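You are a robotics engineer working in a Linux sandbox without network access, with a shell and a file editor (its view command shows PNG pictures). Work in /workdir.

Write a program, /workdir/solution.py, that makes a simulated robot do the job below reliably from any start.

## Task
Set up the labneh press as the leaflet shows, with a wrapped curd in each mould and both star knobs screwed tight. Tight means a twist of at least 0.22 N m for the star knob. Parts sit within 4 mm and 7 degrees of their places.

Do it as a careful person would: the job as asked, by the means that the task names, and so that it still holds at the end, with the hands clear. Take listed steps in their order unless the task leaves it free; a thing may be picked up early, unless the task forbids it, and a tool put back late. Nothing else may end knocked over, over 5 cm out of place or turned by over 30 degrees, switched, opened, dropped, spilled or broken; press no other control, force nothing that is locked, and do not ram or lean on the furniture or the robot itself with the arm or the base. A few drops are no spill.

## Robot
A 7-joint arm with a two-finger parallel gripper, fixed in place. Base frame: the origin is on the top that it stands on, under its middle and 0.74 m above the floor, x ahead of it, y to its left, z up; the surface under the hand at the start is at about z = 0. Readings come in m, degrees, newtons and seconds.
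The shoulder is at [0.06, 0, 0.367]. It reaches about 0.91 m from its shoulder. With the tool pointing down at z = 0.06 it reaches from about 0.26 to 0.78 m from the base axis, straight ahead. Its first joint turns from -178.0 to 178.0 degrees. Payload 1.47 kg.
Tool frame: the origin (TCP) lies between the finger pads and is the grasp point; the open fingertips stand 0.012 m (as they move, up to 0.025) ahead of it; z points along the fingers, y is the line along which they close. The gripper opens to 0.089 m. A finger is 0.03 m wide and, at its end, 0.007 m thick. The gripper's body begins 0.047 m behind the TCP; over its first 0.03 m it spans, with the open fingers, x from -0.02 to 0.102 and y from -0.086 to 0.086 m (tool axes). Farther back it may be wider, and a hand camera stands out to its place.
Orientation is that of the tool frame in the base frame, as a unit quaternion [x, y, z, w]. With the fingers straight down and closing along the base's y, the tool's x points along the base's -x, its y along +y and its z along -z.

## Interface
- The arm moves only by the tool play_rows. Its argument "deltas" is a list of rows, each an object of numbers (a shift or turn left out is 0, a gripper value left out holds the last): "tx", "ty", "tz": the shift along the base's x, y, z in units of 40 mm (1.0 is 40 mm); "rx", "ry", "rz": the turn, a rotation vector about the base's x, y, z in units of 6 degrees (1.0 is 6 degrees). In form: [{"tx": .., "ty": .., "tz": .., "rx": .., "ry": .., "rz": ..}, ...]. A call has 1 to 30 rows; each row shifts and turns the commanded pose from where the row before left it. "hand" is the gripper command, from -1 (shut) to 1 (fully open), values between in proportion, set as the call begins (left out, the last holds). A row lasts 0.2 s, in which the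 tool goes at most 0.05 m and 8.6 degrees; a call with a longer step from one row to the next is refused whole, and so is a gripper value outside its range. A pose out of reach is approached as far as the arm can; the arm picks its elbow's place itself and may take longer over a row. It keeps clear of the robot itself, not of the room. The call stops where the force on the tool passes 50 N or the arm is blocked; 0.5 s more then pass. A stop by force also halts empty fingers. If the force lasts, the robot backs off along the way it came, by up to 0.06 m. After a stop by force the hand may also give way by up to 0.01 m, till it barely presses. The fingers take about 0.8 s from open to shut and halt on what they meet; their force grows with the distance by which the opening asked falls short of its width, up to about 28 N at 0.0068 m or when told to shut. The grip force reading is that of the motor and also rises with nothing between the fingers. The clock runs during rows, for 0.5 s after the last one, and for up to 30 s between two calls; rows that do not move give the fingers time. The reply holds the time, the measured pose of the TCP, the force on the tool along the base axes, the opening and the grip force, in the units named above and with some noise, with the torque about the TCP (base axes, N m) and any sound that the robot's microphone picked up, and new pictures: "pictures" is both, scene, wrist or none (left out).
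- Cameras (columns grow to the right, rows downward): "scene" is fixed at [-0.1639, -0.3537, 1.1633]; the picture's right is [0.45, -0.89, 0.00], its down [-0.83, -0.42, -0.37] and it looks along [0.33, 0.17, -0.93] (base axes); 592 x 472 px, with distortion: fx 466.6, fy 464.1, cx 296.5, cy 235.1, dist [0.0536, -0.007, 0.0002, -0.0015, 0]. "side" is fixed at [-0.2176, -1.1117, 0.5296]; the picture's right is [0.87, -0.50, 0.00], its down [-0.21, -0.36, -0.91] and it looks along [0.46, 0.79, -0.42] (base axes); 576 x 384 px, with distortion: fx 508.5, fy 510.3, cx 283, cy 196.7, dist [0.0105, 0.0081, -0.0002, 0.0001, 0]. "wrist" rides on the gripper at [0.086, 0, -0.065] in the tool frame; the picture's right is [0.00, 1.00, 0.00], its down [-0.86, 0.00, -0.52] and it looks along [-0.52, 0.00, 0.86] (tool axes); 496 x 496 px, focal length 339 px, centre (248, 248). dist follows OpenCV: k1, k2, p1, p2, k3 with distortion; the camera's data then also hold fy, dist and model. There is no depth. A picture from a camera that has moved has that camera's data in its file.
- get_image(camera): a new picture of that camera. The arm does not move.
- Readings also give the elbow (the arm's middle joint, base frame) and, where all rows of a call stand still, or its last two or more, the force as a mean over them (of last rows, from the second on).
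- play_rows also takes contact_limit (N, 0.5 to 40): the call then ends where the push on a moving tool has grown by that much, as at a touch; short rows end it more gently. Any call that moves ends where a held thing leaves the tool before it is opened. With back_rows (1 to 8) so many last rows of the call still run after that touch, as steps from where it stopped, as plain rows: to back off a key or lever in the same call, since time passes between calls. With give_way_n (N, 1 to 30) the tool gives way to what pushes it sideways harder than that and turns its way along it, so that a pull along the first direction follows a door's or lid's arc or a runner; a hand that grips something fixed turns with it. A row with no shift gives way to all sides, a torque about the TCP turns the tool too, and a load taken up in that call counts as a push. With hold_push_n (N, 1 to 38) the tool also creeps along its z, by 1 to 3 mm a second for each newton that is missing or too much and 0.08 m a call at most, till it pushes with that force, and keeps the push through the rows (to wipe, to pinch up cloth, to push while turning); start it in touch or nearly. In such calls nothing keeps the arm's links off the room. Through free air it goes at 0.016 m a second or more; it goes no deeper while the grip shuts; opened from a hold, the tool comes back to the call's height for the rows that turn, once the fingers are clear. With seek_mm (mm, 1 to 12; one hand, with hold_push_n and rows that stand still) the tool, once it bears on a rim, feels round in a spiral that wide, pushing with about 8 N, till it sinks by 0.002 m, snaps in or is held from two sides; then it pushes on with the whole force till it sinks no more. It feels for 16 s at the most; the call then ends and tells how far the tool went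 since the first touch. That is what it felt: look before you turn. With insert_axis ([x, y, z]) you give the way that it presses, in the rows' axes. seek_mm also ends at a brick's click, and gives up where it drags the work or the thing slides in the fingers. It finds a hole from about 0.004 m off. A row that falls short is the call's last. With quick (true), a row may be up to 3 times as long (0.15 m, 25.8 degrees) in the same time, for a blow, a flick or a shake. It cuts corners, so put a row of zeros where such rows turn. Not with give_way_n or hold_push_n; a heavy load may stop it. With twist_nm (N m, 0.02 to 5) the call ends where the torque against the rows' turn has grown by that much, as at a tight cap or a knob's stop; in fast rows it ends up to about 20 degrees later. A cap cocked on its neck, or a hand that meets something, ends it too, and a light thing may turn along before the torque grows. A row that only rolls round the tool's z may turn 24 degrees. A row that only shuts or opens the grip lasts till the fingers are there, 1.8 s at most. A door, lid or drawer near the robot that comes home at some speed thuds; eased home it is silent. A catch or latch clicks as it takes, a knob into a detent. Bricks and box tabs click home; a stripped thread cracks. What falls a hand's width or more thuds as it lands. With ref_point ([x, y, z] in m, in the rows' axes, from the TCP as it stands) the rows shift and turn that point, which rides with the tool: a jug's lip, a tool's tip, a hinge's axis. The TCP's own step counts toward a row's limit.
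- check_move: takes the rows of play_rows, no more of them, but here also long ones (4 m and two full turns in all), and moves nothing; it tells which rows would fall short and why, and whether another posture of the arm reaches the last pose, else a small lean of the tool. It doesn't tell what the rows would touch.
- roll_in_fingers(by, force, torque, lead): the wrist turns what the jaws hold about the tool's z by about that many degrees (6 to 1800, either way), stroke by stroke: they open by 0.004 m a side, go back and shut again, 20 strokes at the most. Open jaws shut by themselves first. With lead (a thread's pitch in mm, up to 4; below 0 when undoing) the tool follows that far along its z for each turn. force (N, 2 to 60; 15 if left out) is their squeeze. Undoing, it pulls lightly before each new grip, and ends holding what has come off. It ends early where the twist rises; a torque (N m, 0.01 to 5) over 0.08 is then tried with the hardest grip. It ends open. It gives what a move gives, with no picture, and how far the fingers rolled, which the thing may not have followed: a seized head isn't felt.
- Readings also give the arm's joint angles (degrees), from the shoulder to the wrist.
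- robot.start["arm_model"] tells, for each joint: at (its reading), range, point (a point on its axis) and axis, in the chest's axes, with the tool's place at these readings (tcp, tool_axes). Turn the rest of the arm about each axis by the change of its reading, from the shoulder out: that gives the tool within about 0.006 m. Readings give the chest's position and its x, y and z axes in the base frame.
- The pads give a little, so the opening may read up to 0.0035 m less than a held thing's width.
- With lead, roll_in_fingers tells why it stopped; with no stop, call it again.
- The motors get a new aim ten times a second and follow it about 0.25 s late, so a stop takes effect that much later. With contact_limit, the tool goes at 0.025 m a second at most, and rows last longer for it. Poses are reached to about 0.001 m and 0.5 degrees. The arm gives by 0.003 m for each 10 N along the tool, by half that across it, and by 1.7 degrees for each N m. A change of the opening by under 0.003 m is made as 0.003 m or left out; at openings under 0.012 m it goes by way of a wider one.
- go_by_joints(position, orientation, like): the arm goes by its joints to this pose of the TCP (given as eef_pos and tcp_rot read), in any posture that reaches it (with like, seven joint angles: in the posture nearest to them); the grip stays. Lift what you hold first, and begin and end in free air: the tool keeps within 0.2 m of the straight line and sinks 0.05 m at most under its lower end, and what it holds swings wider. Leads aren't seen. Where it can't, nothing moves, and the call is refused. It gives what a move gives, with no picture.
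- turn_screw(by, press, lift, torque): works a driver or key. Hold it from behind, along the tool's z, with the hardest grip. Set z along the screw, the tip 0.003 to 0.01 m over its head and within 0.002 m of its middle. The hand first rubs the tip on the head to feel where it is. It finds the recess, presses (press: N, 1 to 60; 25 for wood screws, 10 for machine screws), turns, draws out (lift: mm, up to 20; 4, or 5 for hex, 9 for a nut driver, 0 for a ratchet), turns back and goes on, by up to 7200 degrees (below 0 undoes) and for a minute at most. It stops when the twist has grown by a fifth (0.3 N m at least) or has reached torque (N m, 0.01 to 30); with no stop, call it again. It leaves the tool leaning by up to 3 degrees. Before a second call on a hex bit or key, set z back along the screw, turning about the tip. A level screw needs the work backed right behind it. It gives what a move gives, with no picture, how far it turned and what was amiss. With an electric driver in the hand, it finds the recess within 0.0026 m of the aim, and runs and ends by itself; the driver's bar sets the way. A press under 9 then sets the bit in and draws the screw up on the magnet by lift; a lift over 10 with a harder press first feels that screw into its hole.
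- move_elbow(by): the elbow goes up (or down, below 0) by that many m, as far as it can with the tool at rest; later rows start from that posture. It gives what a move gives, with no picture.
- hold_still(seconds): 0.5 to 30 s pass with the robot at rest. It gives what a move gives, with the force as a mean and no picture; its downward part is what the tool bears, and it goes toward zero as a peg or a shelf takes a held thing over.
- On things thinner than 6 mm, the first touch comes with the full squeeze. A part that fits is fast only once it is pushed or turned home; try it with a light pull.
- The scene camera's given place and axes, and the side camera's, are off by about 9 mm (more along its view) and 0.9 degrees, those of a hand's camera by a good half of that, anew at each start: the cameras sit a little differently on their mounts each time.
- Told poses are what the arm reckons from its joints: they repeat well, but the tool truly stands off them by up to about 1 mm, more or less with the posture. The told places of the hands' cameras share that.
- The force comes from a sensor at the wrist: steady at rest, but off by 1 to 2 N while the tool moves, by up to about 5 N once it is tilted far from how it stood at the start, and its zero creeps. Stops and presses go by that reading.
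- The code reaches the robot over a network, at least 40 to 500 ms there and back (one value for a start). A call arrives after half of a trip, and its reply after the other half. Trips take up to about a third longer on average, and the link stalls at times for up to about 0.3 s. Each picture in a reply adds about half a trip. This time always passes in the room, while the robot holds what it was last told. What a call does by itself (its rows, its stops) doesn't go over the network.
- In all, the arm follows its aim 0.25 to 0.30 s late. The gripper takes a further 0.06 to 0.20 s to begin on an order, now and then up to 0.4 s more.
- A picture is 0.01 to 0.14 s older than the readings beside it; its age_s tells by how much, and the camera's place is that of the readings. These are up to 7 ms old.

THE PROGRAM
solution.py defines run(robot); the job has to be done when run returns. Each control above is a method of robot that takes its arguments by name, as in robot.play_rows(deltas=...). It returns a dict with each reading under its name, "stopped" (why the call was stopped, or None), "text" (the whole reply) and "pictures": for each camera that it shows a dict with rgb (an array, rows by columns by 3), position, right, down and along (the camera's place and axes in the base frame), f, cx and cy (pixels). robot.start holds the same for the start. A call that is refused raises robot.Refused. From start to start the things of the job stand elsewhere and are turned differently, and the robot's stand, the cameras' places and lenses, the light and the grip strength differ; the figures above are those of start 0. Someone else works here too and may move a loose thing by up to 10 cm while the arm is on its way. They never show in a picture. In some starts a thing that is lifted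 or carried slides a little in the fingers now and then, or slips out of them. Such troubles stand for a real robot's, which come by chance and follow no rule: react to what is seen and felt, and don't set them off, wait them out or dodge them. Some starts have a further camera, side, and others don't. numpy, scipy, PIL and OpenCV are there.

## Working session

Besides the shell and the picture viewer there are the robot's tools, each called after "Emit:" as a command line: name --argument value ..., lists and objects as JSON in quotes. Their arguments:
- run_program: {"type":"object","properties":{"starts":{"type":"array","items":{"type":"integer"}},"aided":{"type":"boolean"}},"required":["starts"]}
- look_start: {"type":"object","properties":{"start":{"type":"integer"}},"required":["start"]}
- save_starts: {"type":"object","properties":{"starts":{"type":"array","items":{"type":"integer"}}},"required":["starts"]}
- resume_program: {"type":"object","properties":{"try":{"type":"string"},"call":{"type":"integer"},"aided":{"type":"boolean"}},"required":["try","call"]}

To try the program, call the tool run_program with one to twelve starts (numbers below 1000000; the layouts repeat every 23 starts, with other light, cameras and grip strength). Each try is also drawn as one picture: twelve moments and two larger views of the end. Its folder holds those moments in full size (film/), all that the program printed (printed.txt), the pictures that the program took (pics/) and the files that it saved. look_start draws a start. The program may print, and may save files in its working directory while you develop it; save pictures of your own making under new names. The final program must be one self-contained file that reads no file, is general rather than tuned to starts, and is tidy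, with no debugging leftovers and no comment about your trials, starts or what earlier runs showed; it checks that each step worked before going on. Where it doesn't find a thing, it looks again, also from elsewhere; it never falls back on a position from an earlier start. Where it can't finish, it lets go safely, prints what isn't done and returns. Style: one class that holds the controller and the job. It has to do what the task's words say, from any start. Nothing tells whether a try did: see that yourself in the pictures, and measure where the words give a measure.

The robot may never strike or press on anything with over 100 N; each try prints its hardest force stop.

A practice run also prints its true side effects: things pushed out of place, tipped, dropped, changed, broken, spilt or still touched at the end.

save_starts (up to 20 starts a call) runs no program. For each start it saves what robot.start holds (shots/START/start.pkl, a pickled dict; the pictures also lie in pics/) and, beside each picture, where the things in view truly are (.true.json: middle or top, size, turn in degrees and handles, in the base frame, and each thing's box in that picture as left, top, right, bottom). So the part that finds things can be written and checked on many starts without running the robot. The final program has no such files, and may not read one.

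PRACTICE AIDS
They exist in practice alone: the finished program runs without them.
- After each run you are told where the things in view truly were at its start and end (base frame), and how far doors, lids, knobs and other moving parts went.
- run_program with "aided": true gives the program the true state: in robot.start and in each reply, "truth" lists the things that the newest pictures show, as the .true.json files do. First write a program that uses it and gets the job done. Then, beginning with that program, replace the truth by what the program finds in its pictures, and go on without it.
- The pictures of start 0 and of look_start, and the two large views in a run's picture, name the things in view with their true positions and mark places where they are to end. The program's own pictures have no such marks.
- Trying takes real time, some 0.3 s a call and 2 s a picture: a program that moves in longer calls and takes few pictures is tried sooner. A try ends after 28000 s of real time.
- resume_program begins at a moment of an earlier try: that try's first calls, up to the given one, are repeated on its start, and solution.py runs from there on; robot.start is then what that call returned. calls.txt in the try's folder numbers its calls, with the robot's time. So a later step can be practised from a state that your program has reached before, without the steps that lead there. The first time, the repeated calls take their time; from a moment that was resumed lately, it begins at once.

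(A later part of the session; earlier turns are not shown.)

```bash
cd /workdir && wc -l p1_geo.py p2_see.py p3_move.py p4_job.py && cat build.sh && cat p1_geo.py
```

```text
  275 p1_geo.py
  414 p2_see.py
  248 p3_move.py
  609 p4_job.py
 1546 total
#!/bin/bash
# usage: build.sh [extra files appended after the final program]; with none, the debug lines are stripped
cd /workdir
if [ $# -eq 0 ]; then python3 strip.py > solution.py; else cat p1_geo.py p2_see.py p3_move.py p4_job.py "$@" > solution.py; fi
python3 -m py_compile solution.py
"""Sets up the labneh press in the leaflet's order: tray, moulds, curds, plungers, bar, collars, star knobs.

Things are found in the wrist camera's pictures by colour and measured by fitting their known
outlines to the edges there. Poses are 4 x 4 matrices in the base frame, in metres and degrees;
a thing's own frame has its origin in the middle of its underside.
"""
from contextlib import suppress
from functools import lru_cache
from itertools import cycle, islice, product
from types import SimpleNamespace

import cv2
import numpy as np
from scipy.ndimage import map_coordinates
from scipy.spatial import ConvexHull
from scipy.spatial.transform import Rotation


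def frame(place=(0, 0, 0), turn=(0, 0, 0)):
    """The pose with this origin and this rotation vector."""
    pose = np.eye(4)
    pose[:3, :3] = Rotation.from_rotvec(np.array(turn, float), degrees=True).as_matrix()
    pose[:3, 3] = place
    return pose


def shifted(pose, shift):
    return frame(shift) @ pose


def apply(pose, points):
    return np.asarray(points) @ pose[:3, :3].T + pose[:3, 3]


def turn_between(first, second):
    return Rotation.from_matrix(second[:3, :3] @ first[:3, :3].T).as_rotvec(degrees=True)


def distance(first, second):
    return np.linalg.norm(first[:3, 3] - second[:3, 3])


def yaw_of(pose):
    return np.degrees(np.arctan2(pose[1, 0] - pose[0, 1], pose[0, 0] + pose[1, 1]))


def tilt_of(pose):
    return np.degrees(np.arccos(np.clip(pose[2, 2], -1, 1)))


def wrap(angle, period=360):
    return (angle + period / 2) % period - period / 2


def ring(radius, z, x=0.0, y=0.0, count=40):
    angles = np.arange(count) * 2 * np.pi / count
    return np.c_[x + radius * np.cos(angles), y + radius * np.sin(angles), np.full(count, z)]


def oblong(length, width, z, corner=0.0003):
    points = ring(corner, z, count=16) @ frame(turn=(0, 0, 11.25))[:3, :3].T
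    points[:, :2] += np.sign(points[:, :2]) * [length / 2 - corner, width / 2 - corner]
    return points


def block(xs, ys, zs):
    return np.array(list(product(xs, ys, zs)), float)


def solid(*layers):
    """The convex body round these points: its corners and its faces (normal, offset)."""
    corners = np.concatenate(layers)
    faces = ConvexHull(corners).equations
    return SimpleNamespace(corners=corners, faces=faces[np.unique(faces.round(5), axis=0, return_index=True)[1]])


def rounded(radius, low, high, bevel, x=0.0, y=0.0, count=40):
    """A cylinder with bevelled edges."""
    layers = ((radius - bevel, low), (radius, low + bevel), (radius, high - bevel), (radius - bevel, high))
    return solid(*(ring(r, z, x, y, count) for r, z in layers))


def skin(body, step):
    """Points about a step apart all over a convex body."""
    low, high = body.corners.min(0), body.corners.max(0)
    points = block(*(np.linspace(a, b, int((b - a) / step) + 2) for a, b in zip(low, high)))
    for _ in range(3):
        beyond = points @ body.faces[:, :3].T + body.faces[:, 3]
        depth = beyond.max(1)
        points = points - body.faces[beyond.argmax(1), :3] * np.maximum(depth, 0)[:, None]
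    return points[depth > -0.5 * step]


def shape(colours, solids, rims=(), period=None, hollow=False, reversible=False):
    """A kind of thing.

    Rims are sharp edges on its top or underside; period is the turn that leaves it the same; a
    reversible one may stand on either end.
    """
    corners = np.concatenate([body.corners for body in solids])
    radius = np.hypot(*corners[:, :2].T).max()
    return SimpleNamespace(colours=colours, solids=solids, rims=rims, period=period, hollow=hollow, corners=corners,
                           reversible=reversible, height=corners[:, 2].max(), radius=radius, long=radius > 0.05,
                           skin=np.concatenate([skin(body, 0.008 + np.ptp(corners) / 50) for body in solids]))


HIDDEN, WOOD, DARK, LIGHT, TAN, RED = range(6)

SLAB_TOP = 0.024
ROD_X, ROD_TOP = 0.1, 0.145
SEAT_X, TRAY_WALL_Y, FLOOR = 0.038, 0.0415, 0.004
BAR_Z, COLLAR_Z, KNOB_Z, KNOB_ON_Z = 0.106, 0.124, 0.134, 0.142

SHAPES = {
    "base": shape((LIGHT,), [
        solid(oblong(0.247, 0.127, 0, 0.002), oblong(0.25, 0.13, 0.0015, 0.003),
              oblong(0.25, 0.13, SLAB_TOP - 0.0015, 0.003), oblong(0.247, 0.127, SLAB_TOP, 0.002)),
        *(rounded(0.004, SLAB_TOP, ROD_TOP, 0.001, x, count=16) for x in (-ROD_X, ROD_X))], period=180),
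    "tray": shape((LIGHT, DARK), [solid(oblong(0.156, 0.081, 0, 0.008), oblong(0.16, 0.085, 0.003, 0.01),
                                        oblong(0.16, 0.085, 0.02, 0.01))],
                  [oblong(0.1568, 0.0818, 0.0206, 0.0085),
                   *(ring(radius, 0.01, x) for radius in (0.0308, 0.034) for x in (-SEAT_X, SEAT_X))],
                  period=180, hollow=True),
    "mould": shape((LIGHT, DARK), [rounded(0.029, 0, 0.056, 0.0002)], [ring(0.027, 0.056)], hollow=True),
    "curd": shape((LIGHT,), [rounded(0.0242, 0, 0.04, 0.0025)], reversible=True),
    "plunger": shape((TAN,), [rounded(0.025, 0, 0.008, 0.0007), rounded(0.01, 0.0075, 0.034, 0.0006, count=24)]),
    "bar": shape((TAN,), [solid(block((-0.12, 0.12), (-0.015, 0.015), (0, 0.018)))],
                 [ring(0.0047, 0.018, x, count=20) for x in (-ROD_X, ROD_X)], period=180, reversible=True),
    "collar": shape((RED,), [rounded(0.011, 0, 0.01, 0.0003)], [ring(0.0045, 0.01, count=24)], reversible=True),
    "knob": shape((DARK,), [rounded(0.0162, 0.0095, 0.022, 0.0002), rounded(0.009, 0, 0.01, 0.0002, count=16),
                            *(rounded(0.0055, 0.0095, 0.021, 0.0008, x, y, 16) for x, y, _ in ring(0.014, 0, count=6))],
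                  [ring(0.0064, 0.022, count=24), *(ring(0.0041, z, count=24) for z in (0, 0.022))], period=60),
    "slate": shape((DARK,), [solid(oblong(0.15, 0.085, 0, 0.002), oblong(0.15, 0.085, 0.008, 0.002))], period=180),
    "leaflet": shape((LIGHT, DARK), [solid(block((-0.21, 0.21), (-0.0965, 0.0965), (0,)),
                                           block((-0.21, 0.21), (0.05,), (0.265,)))], period=360),
}
COUNTS = dict(base=1, leaflet=1, tray=1, bar=1, slate=1, mould=2, curd=2, plunger=2, collar=2, knob=2)

STAND = [solid(block((-0.13, 0.14), (-0.125, 0.225), (0.068, 0.1))), rounded(0.105, 0, 0.07, 0.001, count=16),
         rounded(0.06, 0.1, 0.43, 0.001, 0.06, count=16)]
CAMERA = frame((0.086, 0, -0.0645), (0, -31.1, 0)) @ frame(turn=(0, 0, 90))
DOWN = frame(turn=(180, 0, 0))
OPEN = 0.089


def tip_lead(gap):
    """How far the fingertips, which swing on links, stand ahead of the TCP at this opening."""
    return np.sqrt(0.055 ** 2 - (gap / 2 - 0.009) ** 2) - 0.0295


@lru_cache(maxsize=None)
def hand_model(gap_mm):
    """The fingers as bodies, and points all over the hand with the room each needs, in the tool frame."""
    half, tip = gap_mm / 2000, tip_lead(gap_mm / 1000)
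    width = (-0.015, 0.015)
    pieces = [block(width, (half, half + 0.0072), (tip - 0.018, tip)),
              block(width, (half, half + 0.011), (tip - 0.04, tip - 0.018)),
              np.r_[block((-0.017, 0.017), (half, half + 0.016), (tip - 0.04, tip - 0.052)),
                    block((-0.018, 0.018), (half / 2, 0.06 + 0.58 * half), (-0.06, -0.1))]]
    fingers = [solid(piece * [1, side, 1]) for piece in pieces for side in (1, -1)]
    parts = [(skin(finger, 0.007), 0.0) for finger in fingers]
    parts += [(skin(solid(block((-0.02, 0.102), (-0.024, 0.024), (-0.047, -0.095))), 0.011), 0.004),
              (skin(rounded(0.043, -0.29, -0.077, 0.001, count=12), 0.016), 0.008)]
    return SimpleNamespace(fingers=fingers, points=np.concatenate([points for points, _ in parts]),
                           room=np.concatenate([np.full(len(points), room) for points, room in parts]))


SHOULDER = np.array([0.06, 0, 0.367])
ROOM = 0.015
SHORT = "the arm fell short"


def from_polar(key):
    """The tool's pose for: radius and bearing from the first joint, height, spin, sideways and inward lean."""
    radius, bearing, z, spin, side, inward = key
    return (frame((SHOULDER[0], 0, 0), (0, 0, bearing)) @ frame((radius, 0, z), (side, inward, 0))
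            @ frame(turn=(0, 0, spin)) @ DOWN)


def to_polar(pose):
    x, y, z = pose[:3, 3]
    bearing = np.degrees(np.arctan2(y, x - SHOULDER[0]))
    local = frame(turn=(0, 0, -bearing)) @ pose @ DOWN
    hinge = np.cross((0, 0, 1), local[:3, 2])
    lean = hinge * tilt_of(local) / (np.linalg.norm(hinge) + 1e-12)
    return np.array([np.hypot(x - SHOULDER[0], y), bearing, z, yaw_of(frame(turn=-lean) @ local), *lean[:2]])


def line(start, end, step, turn_step=6.0):
    """Poses along the straight way from one pose to another, without the first."""
    turn = turn_between(start, end)
    count = int(max(distance(start, end) / step, np.linalg.norm(turn) / turn_step)) + 1
    return [frame(start[:3, 3] + (end - start)[:3, 3] * share, turn * share) @ shifted(start, -start[:3, 3])
            for share in np.arange(1, count + 1) / count]


def arc(first, second, step=0.035, turn_step=7.0):
    """Poses along the way round the first joint from one polar key to another, without the first."""
    change = second - first
    length = np.linalg.norm([change[0], change[2], np.radians(change[1]) * max(first[0], second[0])])
    turn = max(abs(change[1] + change[3]), abs(change[1]), abs(change[3])) + np.hypot(*change[4:])
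    count = int(max(length / step, turn / turn_step)) + 1
    return [from_polar(first + change * share) for share in np.arange(1, count + 1) / count]


def wrist_of(tool):
    """Where the sixth joint lies, offset from the tool's axis toward the shoulder."""
    place = apply(tool, (0, 0, -0.247))
    inward = SHOULDER - place
    inward -= tool[:3, 2] * (inward @ tool[:3, 2])
    return place + 0.076 * inward / np.linalg.norm(inward)


def handling(width, tip, yaws, rise, play, spot=(0, 0), drop=0.0, spare=0.02, slant=7, waist=None):
    """How a kind of part is handled.

    It is taken where it is width wide, by fingers that come with room to spare, at one of these yaws,
    with their tips this high on it and at this spot from its middle. It clears its seat when it is
    rise above it, counts as seated within play and slant of it, and is let go drop above it. When
    it has fallen over it is taken by its waist, given as a height and a width.
    """
    return SimpleNamespace(width=width, tip=tip, yaws=yaws, rise=rise, play=play, spot=spot, drop=drop,
                           spare=spare, slant=slant, waist=waist)


ALL_ROUND = range(0, 360, 15)
PARTS = {
    "tray": handling(0.003, 0.0105, (0, 180), 0.012, 0.0025, spot=(0, TRAY_WALL_Y), spare=0.013, slant=2),
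    "mould": handling(0.058, 0.03, ALL_ROUND, 0.018, 0.0035, waist=(0.028, 0.058)),
    "curd": handling(0.0485, 0.024, ALL_ROUND, 0.052, 0.004, drop=0.033, slant=25, waist=(0.02, 0.0485)),
    "plunger": handling(0.02, 0.016, ALL_ROUND, 0.012, 0.004, waist=(0.004, 0.05)),
    "bar": handling(0.03, 0.003, (0, 180), ROD_TOP - BAR_Z, 0.004, spot=(0.02, 0), waist=(0.009, 0.018)),
    "collar": handling(0.022, 0.002, ALL_ROUND, ROD_TOP - COLLAR_Z, 0.003, waist=(0.005, 0.022)),
    "knob": handling(0.0355, 0.006, range(0, 360, 60), ROD_TOP - KNOB_ON_Z, 0.0015, waist=(0.015, 0.037)),
}
LEAN_RANGE = (-35, 70)
LEANS = (-35, -20, 0, 20, 40, 55, 70)
ROLLS = (0, 60, 120)
CURD_GRIP = 1.8
PITCH = 0.00125
TWIST = 0.34

SURVEY = ([(0.485, bearing, 0.4, 0, 0, -36) for bearing in (80, 35, -10, -55, -100)]
          + [(0.33, bearing, 0.33, 0, 0, -10) for bearing in (-90, -35, 10, 60)])
SWING = 70
ELBOW_UP = (0, -38, 0, 158, 0, 60, 0)
WRIST_OVER = (90, -32, -70, 136, 145, -62, -137)
FLIP_OVER = (15, -30, -15, 145, 105, 25, -95)
FLIP_BACK = (15, -30, -15, 145, 75, -25, -65)


def new_thing(kind, pose):
    return SimpleNamespace(kind=kind, form=SHAPES[kind], pose=pose, quality=1.0, placed=False, unsure=False,
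                           troubles=0, cramped=0, seat=None, seems=np.eye(4), clarity=0.0)


class Trouble(Exception):
    """A step did not go as it should, and is worth another try."""


class Failure(Exception):
    """The job cannot be finished."""


class LabnehPress:
    """The controller and the job."""

    def __init__(self, robot):
        self.robot = robot
        self.arm = SimpleNamespace(**{name: np.array(value) for name, value in robot.start["arm_model"].items()})
        self.mount = CAMERA.copy()
        self.wood_tone = self.usual_wood = np.array([0.27, 0.24, 4.5])
        self.things, self.room, self.held = [], [], None
        self.read(robot.start)
```

```bash
cd /workdir && cat p2_see.py
```

```text
    # ------------------------------------------------------------------ pictures

    def digest(self, picture, place, gap):
        """A wrist picture with the tool's pose, its edges and a colour class for each pixel."""
        tool = np.eye(4)
        axes = Rotation.from_matrix(np.c_[picture["right"], picture["down"], picture["along"]]).as_matrix()
        tool[:3, :3], tool[:3, 3] = axes @ CAMERA[:3, :3].T, place
        image = cv2.GaussianBlur(picture["rgb"].astype(np.float32), (0, 0), 0.7)
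        gain = float(np.exp(np.clip(4.5 - self.usual_wood[2], 0, 0.8)))
        view = SimpleNamespace(tool=tool, gap=gap, image=image * gain, focal=picture["f"],
                               centre=np.array([picture["cx"], picture["cy"]]) - 0.5)
        logs = np.log(cv2.GaussianBlur(image, (0, 0), 0.7) + 4)
        view.tone = np.dstack([logs[..., 0] - logs[..., 1], logs[..., 1] - logs[..., 2], logs.mean(2)])
        across, down = (cv2.Sobel(view.image, cv2.CV_32F, dx, 1 - dx) / 8 for dx in (1, 0))
        tensor = np.dstack([(across * across).sum(2), (across * down).sum(2), (down * down).sum(2)])
        view.tensor = cv2.GaussianBlur(tensor, (0, 0), 1.0)
        self.classify(view)
        return view

    def classify(self, view):
        """Gives each pixel a colour class, by how it differs from the table's wood in that view."""
        red, yellow, _ = np.moveaxis(view.tone - self.usual_wood, 2, 0)
        brown = (red > -0.13) & (red < 0.23) & (yellow > -0.2) & (yellow - red < 0.09)
        if brown.mean() > 0.04:
            self.wood_tone = np.median(view.tone[brown], axis=0)
        red, yellow, light = np.moveaxis(view.tone - self.wood_tone, 2, 0)
        classes = np.select([red - yellow > 0.2, (yellow - red > 0.11) & (yellow > 0), red > -0.14, light > 0.28],
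                            [RED, TAN, WOOD, LIGHT], DARK).astype(np.uint8)
        fingers = [apply(view.tool, finger.corners) for finger in hand_model(round(view.gap * 1000)).fingers]
        view.aloft = self.hide(classes, view, fingers)
        view.aground = self.hide(view.aloft, view, [STAND[0].corners])

    def learn_wood(self, views):
        """Takes the wood's colour in the room's light from the table before the robot."""
        tones = []
        for view in views:
            table = np.zeros_like(view.aground)
            self.paint(table, view, block((0.2, 0.5), (-0.4, 0.3), (0,)))
            tones.append(view.tone[(table > 0) & (view.aground != HIDDEN)])
        self.usual_wood = np.median(np.concatenate(tones), axis=0)
        for view in views:
            self.classify(view)

    def project(self, view, points):
        camera = view.tool @ self.mount
        local = (points - camera[:3, 3]) @ camera[:3, :3]
        return local[..., :2] / np.maximum(local[..., 2:], 0.01) * view.focal + view.centre

    def paint(self, mask, view, corners):
        """Marks the part of the picture that a convex body covers."""
        pixels = np.clip(self.project(view, corners), -5000, 5000).astype(np.int32)
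        cv2.fillConvexPoly(mask, cv2.convexHull(pixels), 1)

    def hide(self, classes, view, bodies):
        """The colour classes without what these convex bodies cover."""
        hidden = np.zeros_like(classes)
        for corners in bodies:
            self.paint(hidden, view, corners)
        return np.where(cv2.dilate(hidden, np.ones((7, 7), np.uint8)) > 0, HIDDEN, classes).astype(np.uint8)

    @staticmethod
    def classes_for(view, z):
        """A view's colour classes for things at this height; low ones may lie behind the robot's stand."""
        return view.aloft if z > 0.05 else view.aground

    def classes_at(self, view, points, z):
        pixels = np.clip(self.project(view, points), -9, 9999).astype(np.float32)
        return cv2.remap(self.classes_for(view, z), pixels[..., 0], pixels[..., 1], cv2.INTER_NEAREST,
                         borderValue=HIDDEN)

    # ------------------------------------------------------------------ outlines

    def outline(self, thing, pose, view, others=()):
        """Visible points of a thing's silhouette and rims, in its own frame, with their normals in the picture."""
        form = thing.form
        eye = (view.tool @ self.mount)[:3, 3]
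        loops = [body.corners[cv2.convexHull(self.project(view, apply(pose, body.corners)).astype(np.float32),
                                             returnPoints=False)[:, 0]] for body in form.solids]
        level = (eye - pose[:3, 3]) @ pose[:3, 2]
        loops += [rim for rim in form.rims if (level > form.height if rim[0, 2] else level < 0)]
        points, normals, owners = [], [], []
        for index, loop in enumerate(loops):
            loop = np.r_[loop, loop[:1]]
            pixels = self.project(view, apply(pose, loop))
            steps = np.diff(pixels, axis=0)
            run = np.r_[0, np.cumsum(np.linalg.norm(steps, axis=1) + 1e-9)]
            marks = np.linspace(0, run[-1], int(np.clip(run[-1] / 3, 12, 260)), endpoint=False) + 0.01
            legs = np.searchsorted(run, marks).clip(1, len(steps)) - 1
            points.append(np.stack([np.interp(marks, run, loop[:, k]) for k in range(3)], 1))
            normals.append(steps[legs, ::-1] * [1, -1] / np.diff(run)[legs, None])
            owners.append(np.full(len(marks), index))
        points, normals, owners = map(np.concatenate, (points, normals, owners))
        world = apply(pose, points)
        seen = self.classes_at(view, world[None], pose[2, 3])[0] != HIDDEN
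        for index, body in enumerate(form.solids):
            seen &= (owners == index) | ~self.blocks(body, form.hollow, pose, world, eye)
        for other in others:
            for body in other.form.solids:
                seen &= ~self.blocks(body, other.form.hollow, other.pose, world, eye)
        return points[seen], normals[seen], seen.mean()

    @staticmethod
    def blocks(body, hollow, pose, points, eye):
        """Which of the points a convex body hides from the eye. A hollow one is open at the top."""
        back = np.linalg.inv(pose)
        near = apply(back, points) @ body.faces[:, :3].T + body.faces[:, 3] + 0.0002
        far = apply(back, eye) @ body.faces[:, :3].T + body.faces[:, 3]
        crossing = near / np.where(abs(near - far) < 1e-9, 1e-9, near - far)
        enter = np.where(far < near, crossing, 0).max(1).clip(0)
        leave = np.where(far > near, crossing, 1)
        through_top = hollow & (enter == 0) & (body.faces[leave.argmin(1), 2] > 0.6)
        return (enter < leave.min(1).clip(max=1)) & ~through_top

    @staticmethod
    def nudged(pose, pivot, axes, step):
        """The pose shifted and turned about a pivot by a step given along these axes."""
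        return frame(pivot + axes @ step[:3], axes @ step[3:]) @ shifted(pose, -pivot)

    def sweep(self, thing, pose, views, ranges, axes=np.eye(3), others=()):
        """Of the poses on a grid of steps round this one, the one that lies best on edges, and how well."""
        steps = np.array(list(product(*ranges)), float)
        pivot = apply(pose, (0, 0, thing.form.height / 2))
        turns = Rotation.from_rotvec(steps[:, 3:] @ axes.T, degrees=True).as_matrix()
        scores, count = np.zeros(len(steps)), 1
        for view in views:
            points, normals, _ = self.outline(thing, pose, view, others)
            if len(points) < 10:
                continue
            every = len(points) // 150 + 1
            arms, (nx, ny) = apply(pose, points[::every]) - pivot, normals[::every].T
            moved = arms @ turns.transpose(0, 2, 1) + (pivot + steps[:, :3] @ axes.T)[:, None]
            pixels = np.clip(self.project(view, moved), -9, 9999).astype(np.float32)
            tensor = cv2.remap(view.tensor, pixels[..., 0], pixels[..., 1], cv2.INTER_LINEAR)
            strength = np.sqrt((tensor * np.c_[nx * nx, 2 * nx * ny, ny * ny]).sum(2).clip(0))
            scores += (strength / (strength + 10)).sum(1)
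            count += len(arms)
        size = (abs(steps) / (abs(steps).max(0) + 1e-9)).max(1)
        best = np.argmax(scores * (1 - 0.04 * size) - 1e-6 * size)
        return self.nudged(pose, pivot, axes, steps[best]), scores[best] / count

    @staticmethod
    def find_edges(view, pixels, normals, reach):
        """How far along each normal the nearest clear edge lies, and whether there is one."""
        offsets = np.arange(-reach - 1, reach + 1.01, 0.5)
        lines = pixels[:, None] + offsets[:, None] * normals[:, None]
        colours = np.dstack([map_coordinates(view.image[..., k], [lines[..., 1], lines[..., 0]], order=1,
                                             mode="nearest") for k in range(3)])
        slope = np.linalg.norm(colours[:, 2:] - colours[:, :-2], axis=2)
        before, at, after = slope[:, :-2], slope[:, 1:-1], slope[:, 2:]
        offsets = offsets[2:-2]
        merit = np.where((at >= before) & (at > after) & (at > 6), at / (1 + (offsets / reach) ** 2), 0)
        best = np.arange(len(pixels)), merit.argmax(1)
        bend = np.minimum(before[best] - 2 * at[best] + after[best], -1e-6)
        return offsets[best[1]] + 0.25 * (before[best] - after[best]) / bend, merit[best] > 0

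    def fit(self, thing, pose, views, spread, axes=np.eye(3), others=(), reaches=(4, 3, 2, 2), calibrate=False):
        """Draws a thing's outline onto the edges. Returns the pose and the share of the outline that lies on one.

        spread says how far the pose may be off, along and about the axes. With calibrate, the
        camera's place on the hand is fitted as well.
        """
        spread = np.r_[spread, np.array([0.006] * 3 + [0.8] * 3) * calibrate] + 1e-8
        total, support = np.zeros(12), 0.0
        for reach in reaches:
            pivot = apply(pose, (0, 0, thing.form.height / 2))
            slopes, errors, count = [], [], 0
            for view in views:
                points, normals, _ = self.outline(thing, pose, view, others)
                if len(points) < 10:
                    continue
                count += len(points)
                world, camera = apply(pose, points), view.tool @ self.mount
                offsets, found = self.find_edges(view, self.project(view, world), normals, reach)
                local = (world - camera[:3, 3]) @ camera[:3, :3]
                pull = np.c_[normals, -(normals * local[:, :2]).sum(1) / local[:, 2]] * view.focal / local[:, 2:]
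                push = pull @ camera[:3, :3].T
                slopes.append(np.c_[push @ axes, np.radians(np.cross(world - pivot, push) @ axes),
                                    -pull, -np.radians(np.cross(local, pull))][found])
                errors.append(offsets[found])
            if sum(map(len, errors)) < 10:
                return pose, 0.0
            slopes, errors = np.concatenate(slopes) * spread, np.concatenate(errors)
            step = np.zeros(12)
            for scale in (reach, reach / 2, reach / 4, reach / 4):
                weighted = slopes.T * 0.3 / (1 + ((errors - slopes @ step) / scale) ** 2)
                step = np.linalg.solve(weighted @ slopes + np.eye(12), weighted @ errors - total)
            support = np.sum(abs(errors - slopes @ step) < 1.0) / count
            total += step
            step = step * spread
            pose = self.nudged(pose, pivot, axes, step[:6])
            self.mount = self.mount @ frame(step[6:9], step[9:])
        return pose, support

    def colour_match(self, thing, pose, views, others=()):
        """The share of the thing's silhouette that has its colour, and how much of that colour lies round it."""
        form, inside, around = thing.form, [], []
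        for view in views:
            classes = self.classes_for(view, pose[2, 3])
            mask, hidden = np.zeros_like(classes), (classes == HIDDEN).astype(np.uint8)
            for body in form.solids:
                self.paint(mask, view, apply(pose, body.corners))
            for other in others:
                if other.pose[2, 3] > pose[2, 3] + 0.001:
                    for body in other.form.solids:
                        self.paint(hidden, view, apply(other.pose, body.corners))
            band = cv2.dilate(mask, np.ones((11, 11), np.uint8)) - cv2.dilate(mask, np.ones((5, 5), np.uint8))
            band = self.hide(band, view, [apply(other.pose, other.form.solids[0].corners)
                                          for other in (*others, *self.all_of("slate"))])
            for pixels, region in ((inside, mask), (around, band)):
                pixels.append(np.isin(classes[(region > 0) & (hidden == 0)], form.colours))
        return tuple(np.concatenate(pixels).sum() / (sum(map(len, pixels)) + 1) for pixels in (inside, around))

    # ------------------------------------------------------------------ finding things

    def top_map(self, views, z, cell, middle, span):
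        """For each cell of a level grid, how many views see each colour class there."""
        ticks = np.arange(-span, span, cell)
        xs, ys = np.meshgrid(middle[0] + ticks, middle[1] + ticks)
        grid = np.dstack([xs, ys, np.full_like(xs, z)])
        votes = np.zeros((*xs.shape, 6), np.float32)
        for view in views:
            votes += np.eye(6, dtype=np.float32)[self.classes_at(view, grid, z)]
        votes[..., HIDDEN] = 0
        return grid, votes / np.maximum(votes.sum(2, keepdims=True), 1)

    def find_table(self, views):
        """The corners of the wooden top."""
        grid, votes = self.top_map(views, 0, 0.005, (0.3, 0), 0.95)
        wood = cv2.morphologyEx((votes[..., WOOD] > 0.3).astype(np.uint8), cv2.MORPH_OPEN, np.ones((5, 5), np.uint8))
        _, labels, stats, _ = cv2.connectedComponentsWithStats(wood)
        points = grid[labels == 1 + stats[1:, cv2.CC_STAT_AREA].argmax()][:, :2].astype(np.float32)
        self.table = cv2.approxPolyDP(cv2.convexHull(points), 0.012, True)[:, 0]

    def inset(self, place):
        """How far a place lies within the table's edge and from the robot's foot."""
        within = cv2.pointPolygonTest(self.table, (float(place[0]), float(place[1])), True)
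        return min(within, np.hypot(*place[:2]) - 0.12)

    def blobs(self, kind, views, middle, span):
        """Poses at which a patch of the kind's colour and size stands out from what lies round it."""
        form = SHAPES[kind]
        body = form.solids[0]
        cell = float(np.clip(form.radius / 14, 0.002, 0.008))
        z = 0 if kind == "leaflet" else body.corners[:, 2].mean()
        grid, votes = self.top_map(views, z, cell, middle, span)
        colour, known = votes[..., list(form.colours)].sum(2), votes.sum(2)
        half, rim = int(form.radius / cell) + 8, 9
        yaws = np.arange(0, 180, 6) if form.long else [0]
        scores = []
        for yaw in yaws:
            inner = np.zeros((2 * half + 1,) * 2, np.float32)
            corners = apply(frame(turn=(0, 0, yaw)), body.corners)[:, :2] / cell + half
            cv2.fillConvexPoly(inner, cv2.convexHull(corners.round().astype(np.int32)), 1)
            outer = cv2.dilate(inner, cv2.getStructuringElement(cv2.MORPH_ELLIPSE, (rim + 4,) * 2))
            outer -= cv2.dilate(inner, np.ones((3, 3), np.uint8))
            shares = [cv2.filter2D(colour, -1, k) / np.maximum(cv2.filter2D(known, -1, k), 0.6 * k.sum())
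                      for k in (inner, outer)]
            scores.append(shares[0] - shares[1])
        score, turn = np.max(scores, axis=0), np.argmax(scores, axis=0)
        peaks = np.argwhere((score > 0.25) & (score >= cv2.dilate(score, np.ones((half,) * 2, np.uint8))))
        peaks = sorted(map(tuple, peaks), key=lambda peak: -score[peak])
        margin = -0.03 if kind == "leaflet" else 0.005
        return [frame((*grid[peak][:2], 0), (0, 0, yaws[turn[peak]])) for peak in peaks
                if self.inset(grid[peak]) > margin][:8]

    def neighbours(self, thing, pose):
        """The things that may hide part of this one at this pose."""
        if self.held:
            self.held.pose = self.tool @ self.held.in_hand
        return [other for other in self.things if other is not thing and other.kind not in ("leaflet", "slate")
                and distance(other.pose, pose) < 0.08 + other.form.radius + thing.form.radius]

    def measure(self, thing, views, slack=0.008):
        """Measures a thing that is near its believed pose. Returns the pose and a quality from 0 to 1."""
        form, pose, others = thing.form, thing.pose, self.neighbours(thing, thing.pose)
        views = [view for view in views if self.outline(thing, pose, view, others)[2] > 0.12]
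        if not views:
            return pose, 0.0
        shifts = np.linspace(-slack, slack, 17)
        yaws = np.arange(-4, 4.1, 1) if form.long else [0]
        starts = [pose @ frame(turn=(0, 0, yaw)) for yaw in (range(-30, 30, 10) if form.period == 60 else [0])]
        pose = max((self.sweep(thing, start, views, (shifts, shifts, [0], [0], [0], yaws), others=others)
                    for start in starts), key=lambda swept: swept[1])[0]
        return self.rate(thing, pose, views, (0.005, 0.005, 0, 0, 0, 5 * bool(form.period)), others)

    def rate(self, thing, pose, views, spread, others, axes=np.eye(3)):
        """The fitted pose, and a quality from how its outline and colour agree with the views."""
        pose, support = self.fit(thing, pose, views, spread, axes, others)
        inside, around = self.colour_match(thing, pose, views, others)
        on_wood = apply(pose, thing.form.corners)[:, 2].min() < 0.015 and thing.kind != "leaflet"
        return pose, support * inside * (1 - around * on_wood)

    @staticmethod
    def attitudes(thing, step):
        """The ways, about a step apart, in which a thing may be turned; a long one keeps its heading."""
        form, yaw, leans = thing.form, yaw_of(thing.pose), range(-28, 29, step // 2)
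        if form.long:
            return [frame(turn=(0, 0, yaw)) @ frame(turn=(0, pitch, 0)) @ frame(turn=(roll, 0, 0))
                    for pitch, roll in product(leans, range(-90, 90, step) if form.reversible else leans)]
        return [frame(turn=(0, 0, heading)) @ frame(turn=(0, tilt, 0)) @ frame(turn=(0, 0, spin))
                for tilt in range(0, 91 if form.reversible else 181, step)
                for heading in np.linspace(0, 360, 2 + int(210 / step * abs(np.sin(np.radians(tilt))) ** 0.5))[1:]
                for spin in (range(0, 60, step) if form.period else [yaw - heading])]

    def tumble(self, thing, middle, views, steps, turn_step, others=()):
        """For each attitude of a thing, the pose with its middle near this one that lies best on edges."""
        return [self.sweep(thing, frame(middle) @ attitude @ frame((0, 0, -thing.form.height / 2)), views,
                           (steps, steps, steps, [0], [0], [0]), others=others)
                for attitude in self.attitudes(thing, turn_step)]

    def likelihood(self, thing, pose, slack):
        """From 1 down to 0, as a thing at this pose would reach deeper than the slack into the table or another."""
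        points = apply(pose, np.r_[thing.form.skin, [thing.form.solids[0].corners.mean(0)]])
        depths = [0, -points[:, 2].min()]
        for other in self.things:
            if other is not thing and not (other.form.hollow and other.form.radius > thing.form.radius):
                faces, local = other.form.solids[0].faces, apply(np.linalg.inv(other.pose), points)
                depths.append(-(local @ faces[:, :3].T + faces[:, 3]).max(1).min())
        return 1 / (1 + (max(depths) / slack) ** 4)

    def best_fit(self, thing, swept, views, count):
        """Fits so many of the swept poses. Returns the one that explains the most edges, and its quality."""
        spread, rated = (0.004, 0.004, 0.004, 10, 10, 10 * bool(thing.form.period)), []
        for pose, _ in sorted(swept, key=lambda result: -result[1] * self.likelihood(thing, result[0], 0.009))[:count]:
            others = self.neighbours(thing, pose)
            pose = self.fit(thing, pose, views, spread, pose[:3, :3], others, (6, 5, 4))[0]
            pose, quality = self.rate(thing, pose, views, spread, others, pose[:3, :3])
            quality *= self.likelihood(thing, pose, 0.0045)
            explained = sum(len(self.outline(thing, pose, view, others)[0]) for view in views)
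            rated.append((quality * np.sqrt(explained), pose, quality))
        return max(rated, key=lambda result: result[0])[1:]

    def measure_askew(self, thing, views):
        """Measures a thing that may lie higher or lower than believed, in any attitude."""
        form, middle = thing.form, frame((0, 0, thing.form.height / 2))
        swept = self.tumble(thing, (thing.pose @ middle)[:3, 3], views, np.linspace(-0.012, 0.012, 9), 15,
                            self.neighbours(thing, thing.pose))
        pose, quality = self.best_fit(thing, swept, views, 16)
        if form.reversible and tilt_of(pose) > 90:
            pose = self.reverse(pose, form)
        props = [other.kind for other in self.things if other is not thing and self.overlaps(thing, other, 0.003)]
        hinge = np.cross(pose[:3, 2], (0, 0, np.sign(pose[2, 2])))
        askew = min(tilt_of(pose), 180 - tilt_of(pose))
        if askew < (2 if form.long else 3.5 if props else 15):
            turn = askew * hinge / (np.linalg.norm(hinge) + 1e-12)
            pose = self.nudged(pose, (pose @ middle)[:3, 3], np.eye(3), np.r_[0, 0, 0, turn])
        low = apply(pose, form.corners)[:, 2].min()
        above = low - SHAPES["slate"].height * ("slate" in props and low > 0.004)
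        return shifted(pose, (0, 0, -above * (above < (0.004 if props else 0.02)))), quality

    @staticmethod
    def reverse(pose, form):
        """The same place, with the thing's other end taken as its top."""
        return pose @ frame((0, 0, form.height)) @ DOWN

    def detect(self, kinds, views, middle=(0.3, 0), span=0.9, slack=0.008):
        """Things of these kinds that the views show standing on the table, the surest first."""
        found = []
        for kind in kinds:
            for pose in self.blobs(kind, views, middle, span):
                if kind == "leaflet" and pose[:2, 1] @ pose[:2, 3] < 0:
                    pose = pose @ frame(turn=(0, 0, 180))
                thing = new_thing(kind, pose)
                if not self.taken(thing):
                    thing.pose, thing.quality = self.measure(thing, views, 0.024 if kind == "leaflet" else slack)
                    found.append(thing)
        return sorted(found, key=lambda thing: -thing.quality)

    def unexplained(self, view, colours):
        """The view with only those edges that border on these colours and belong to no known thing."""
        keep = cv2.dilate(np.isin(view.aloft, colours).astype(np.uint8), np.ones((5, 5), np.uint8))
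        for thing in self.things:
            points = self.outline(thing, thing.pose, view, self.neighbours(thing, thing.pose))[0]
            for pixel in self.project(view, apply(thing.pose, points)).round().astype(int):
                cv2.circle(keep, pixel.tolist(), 2, 0, -1)
        return SimpleNamespace(**{**vars(view), "tensor": view.tensor * keep[..., None]})

    def detect_on(self, host, lost, views):
        """What the views show of a lost thing on top of another, against which its colour may not stand out."""
        thing, tile = new_thing(lost.kind, lost.pose), 0.06
        edges, swept = [self.unexplained(view, thing.form.colours) for view in views], []
        low, high = host.form.solids[0].corners.min(0), host.form.solids[0].corners.max(0)
        xs, ys = (tile * (np.arange(count) - (count - 1) / 2) for count in np.ceil((high - low)[:2] / tile - 0.3))
        middles = apply(host.pose, block(xs, ys, np.arange(high[2] + tile / 2, host.form.height + 0.04, tile)[:2]))
        for middle, swerve in product(middles, (-7, 0, 7) if thing.form.long else (0,)):
            thing.pose = frame(turn=(0, 0, swerve)) @ lost.pose
            swept += self.tumble(thing, middle, edges, np.linspace(-tile / 2, tile / 2, 13), 22)
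        thing.pose, thing.quality = self.best_fit(thing, swept, views, 40)
        return thing

    @staticmethod
    def overlaps(first, second, margin=0.0):
        """Whether either thing's middle lies over the other, or with a margin, whether they come that near."""
        def depth(over, under):
            footprint = cv2.convexHull(apply(under.pose, under.form.corners)[:, :2].astype(np.float32))
            inside = cv2.pointPolygonTest(footprint, tuple(map(float, over.pose[:2, 3])), True)
            return inside + (margin and margin + min(over.form.radius, 0.03))
        return max(depth(first, second), depth(second, first)) > 0

    def taken(self, thing):
        """Whether a thing would stand where a known one does; all but dark things may lie on the slate."""
        pairs = [sorted((thing, other), key=lambda one: one.kind == "slate") for other in self.things]
        return any(self.overlaps(upper, lower) for upper, lower in pairs
                   if lower.kind != "slate" or DARK in upper.form.colours)

    def all_of(self, kind):
        return [thing for thing in self.things if thing.kind == kind]

    def take_stock(self, kinds, views, **where):
        """Adds what the views show of these kinds to the known things."""
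        for thing in self.detect([kind for kind in kinds if len(self.all_of(kind)) < COUNTS[kind]], views, **where):
            if thing.quality > 0.2 and len(self.all_of(thing.kind)) < COUNTS[thing.kind] and not self.taken(thing):
                self.things.append(thing)
```

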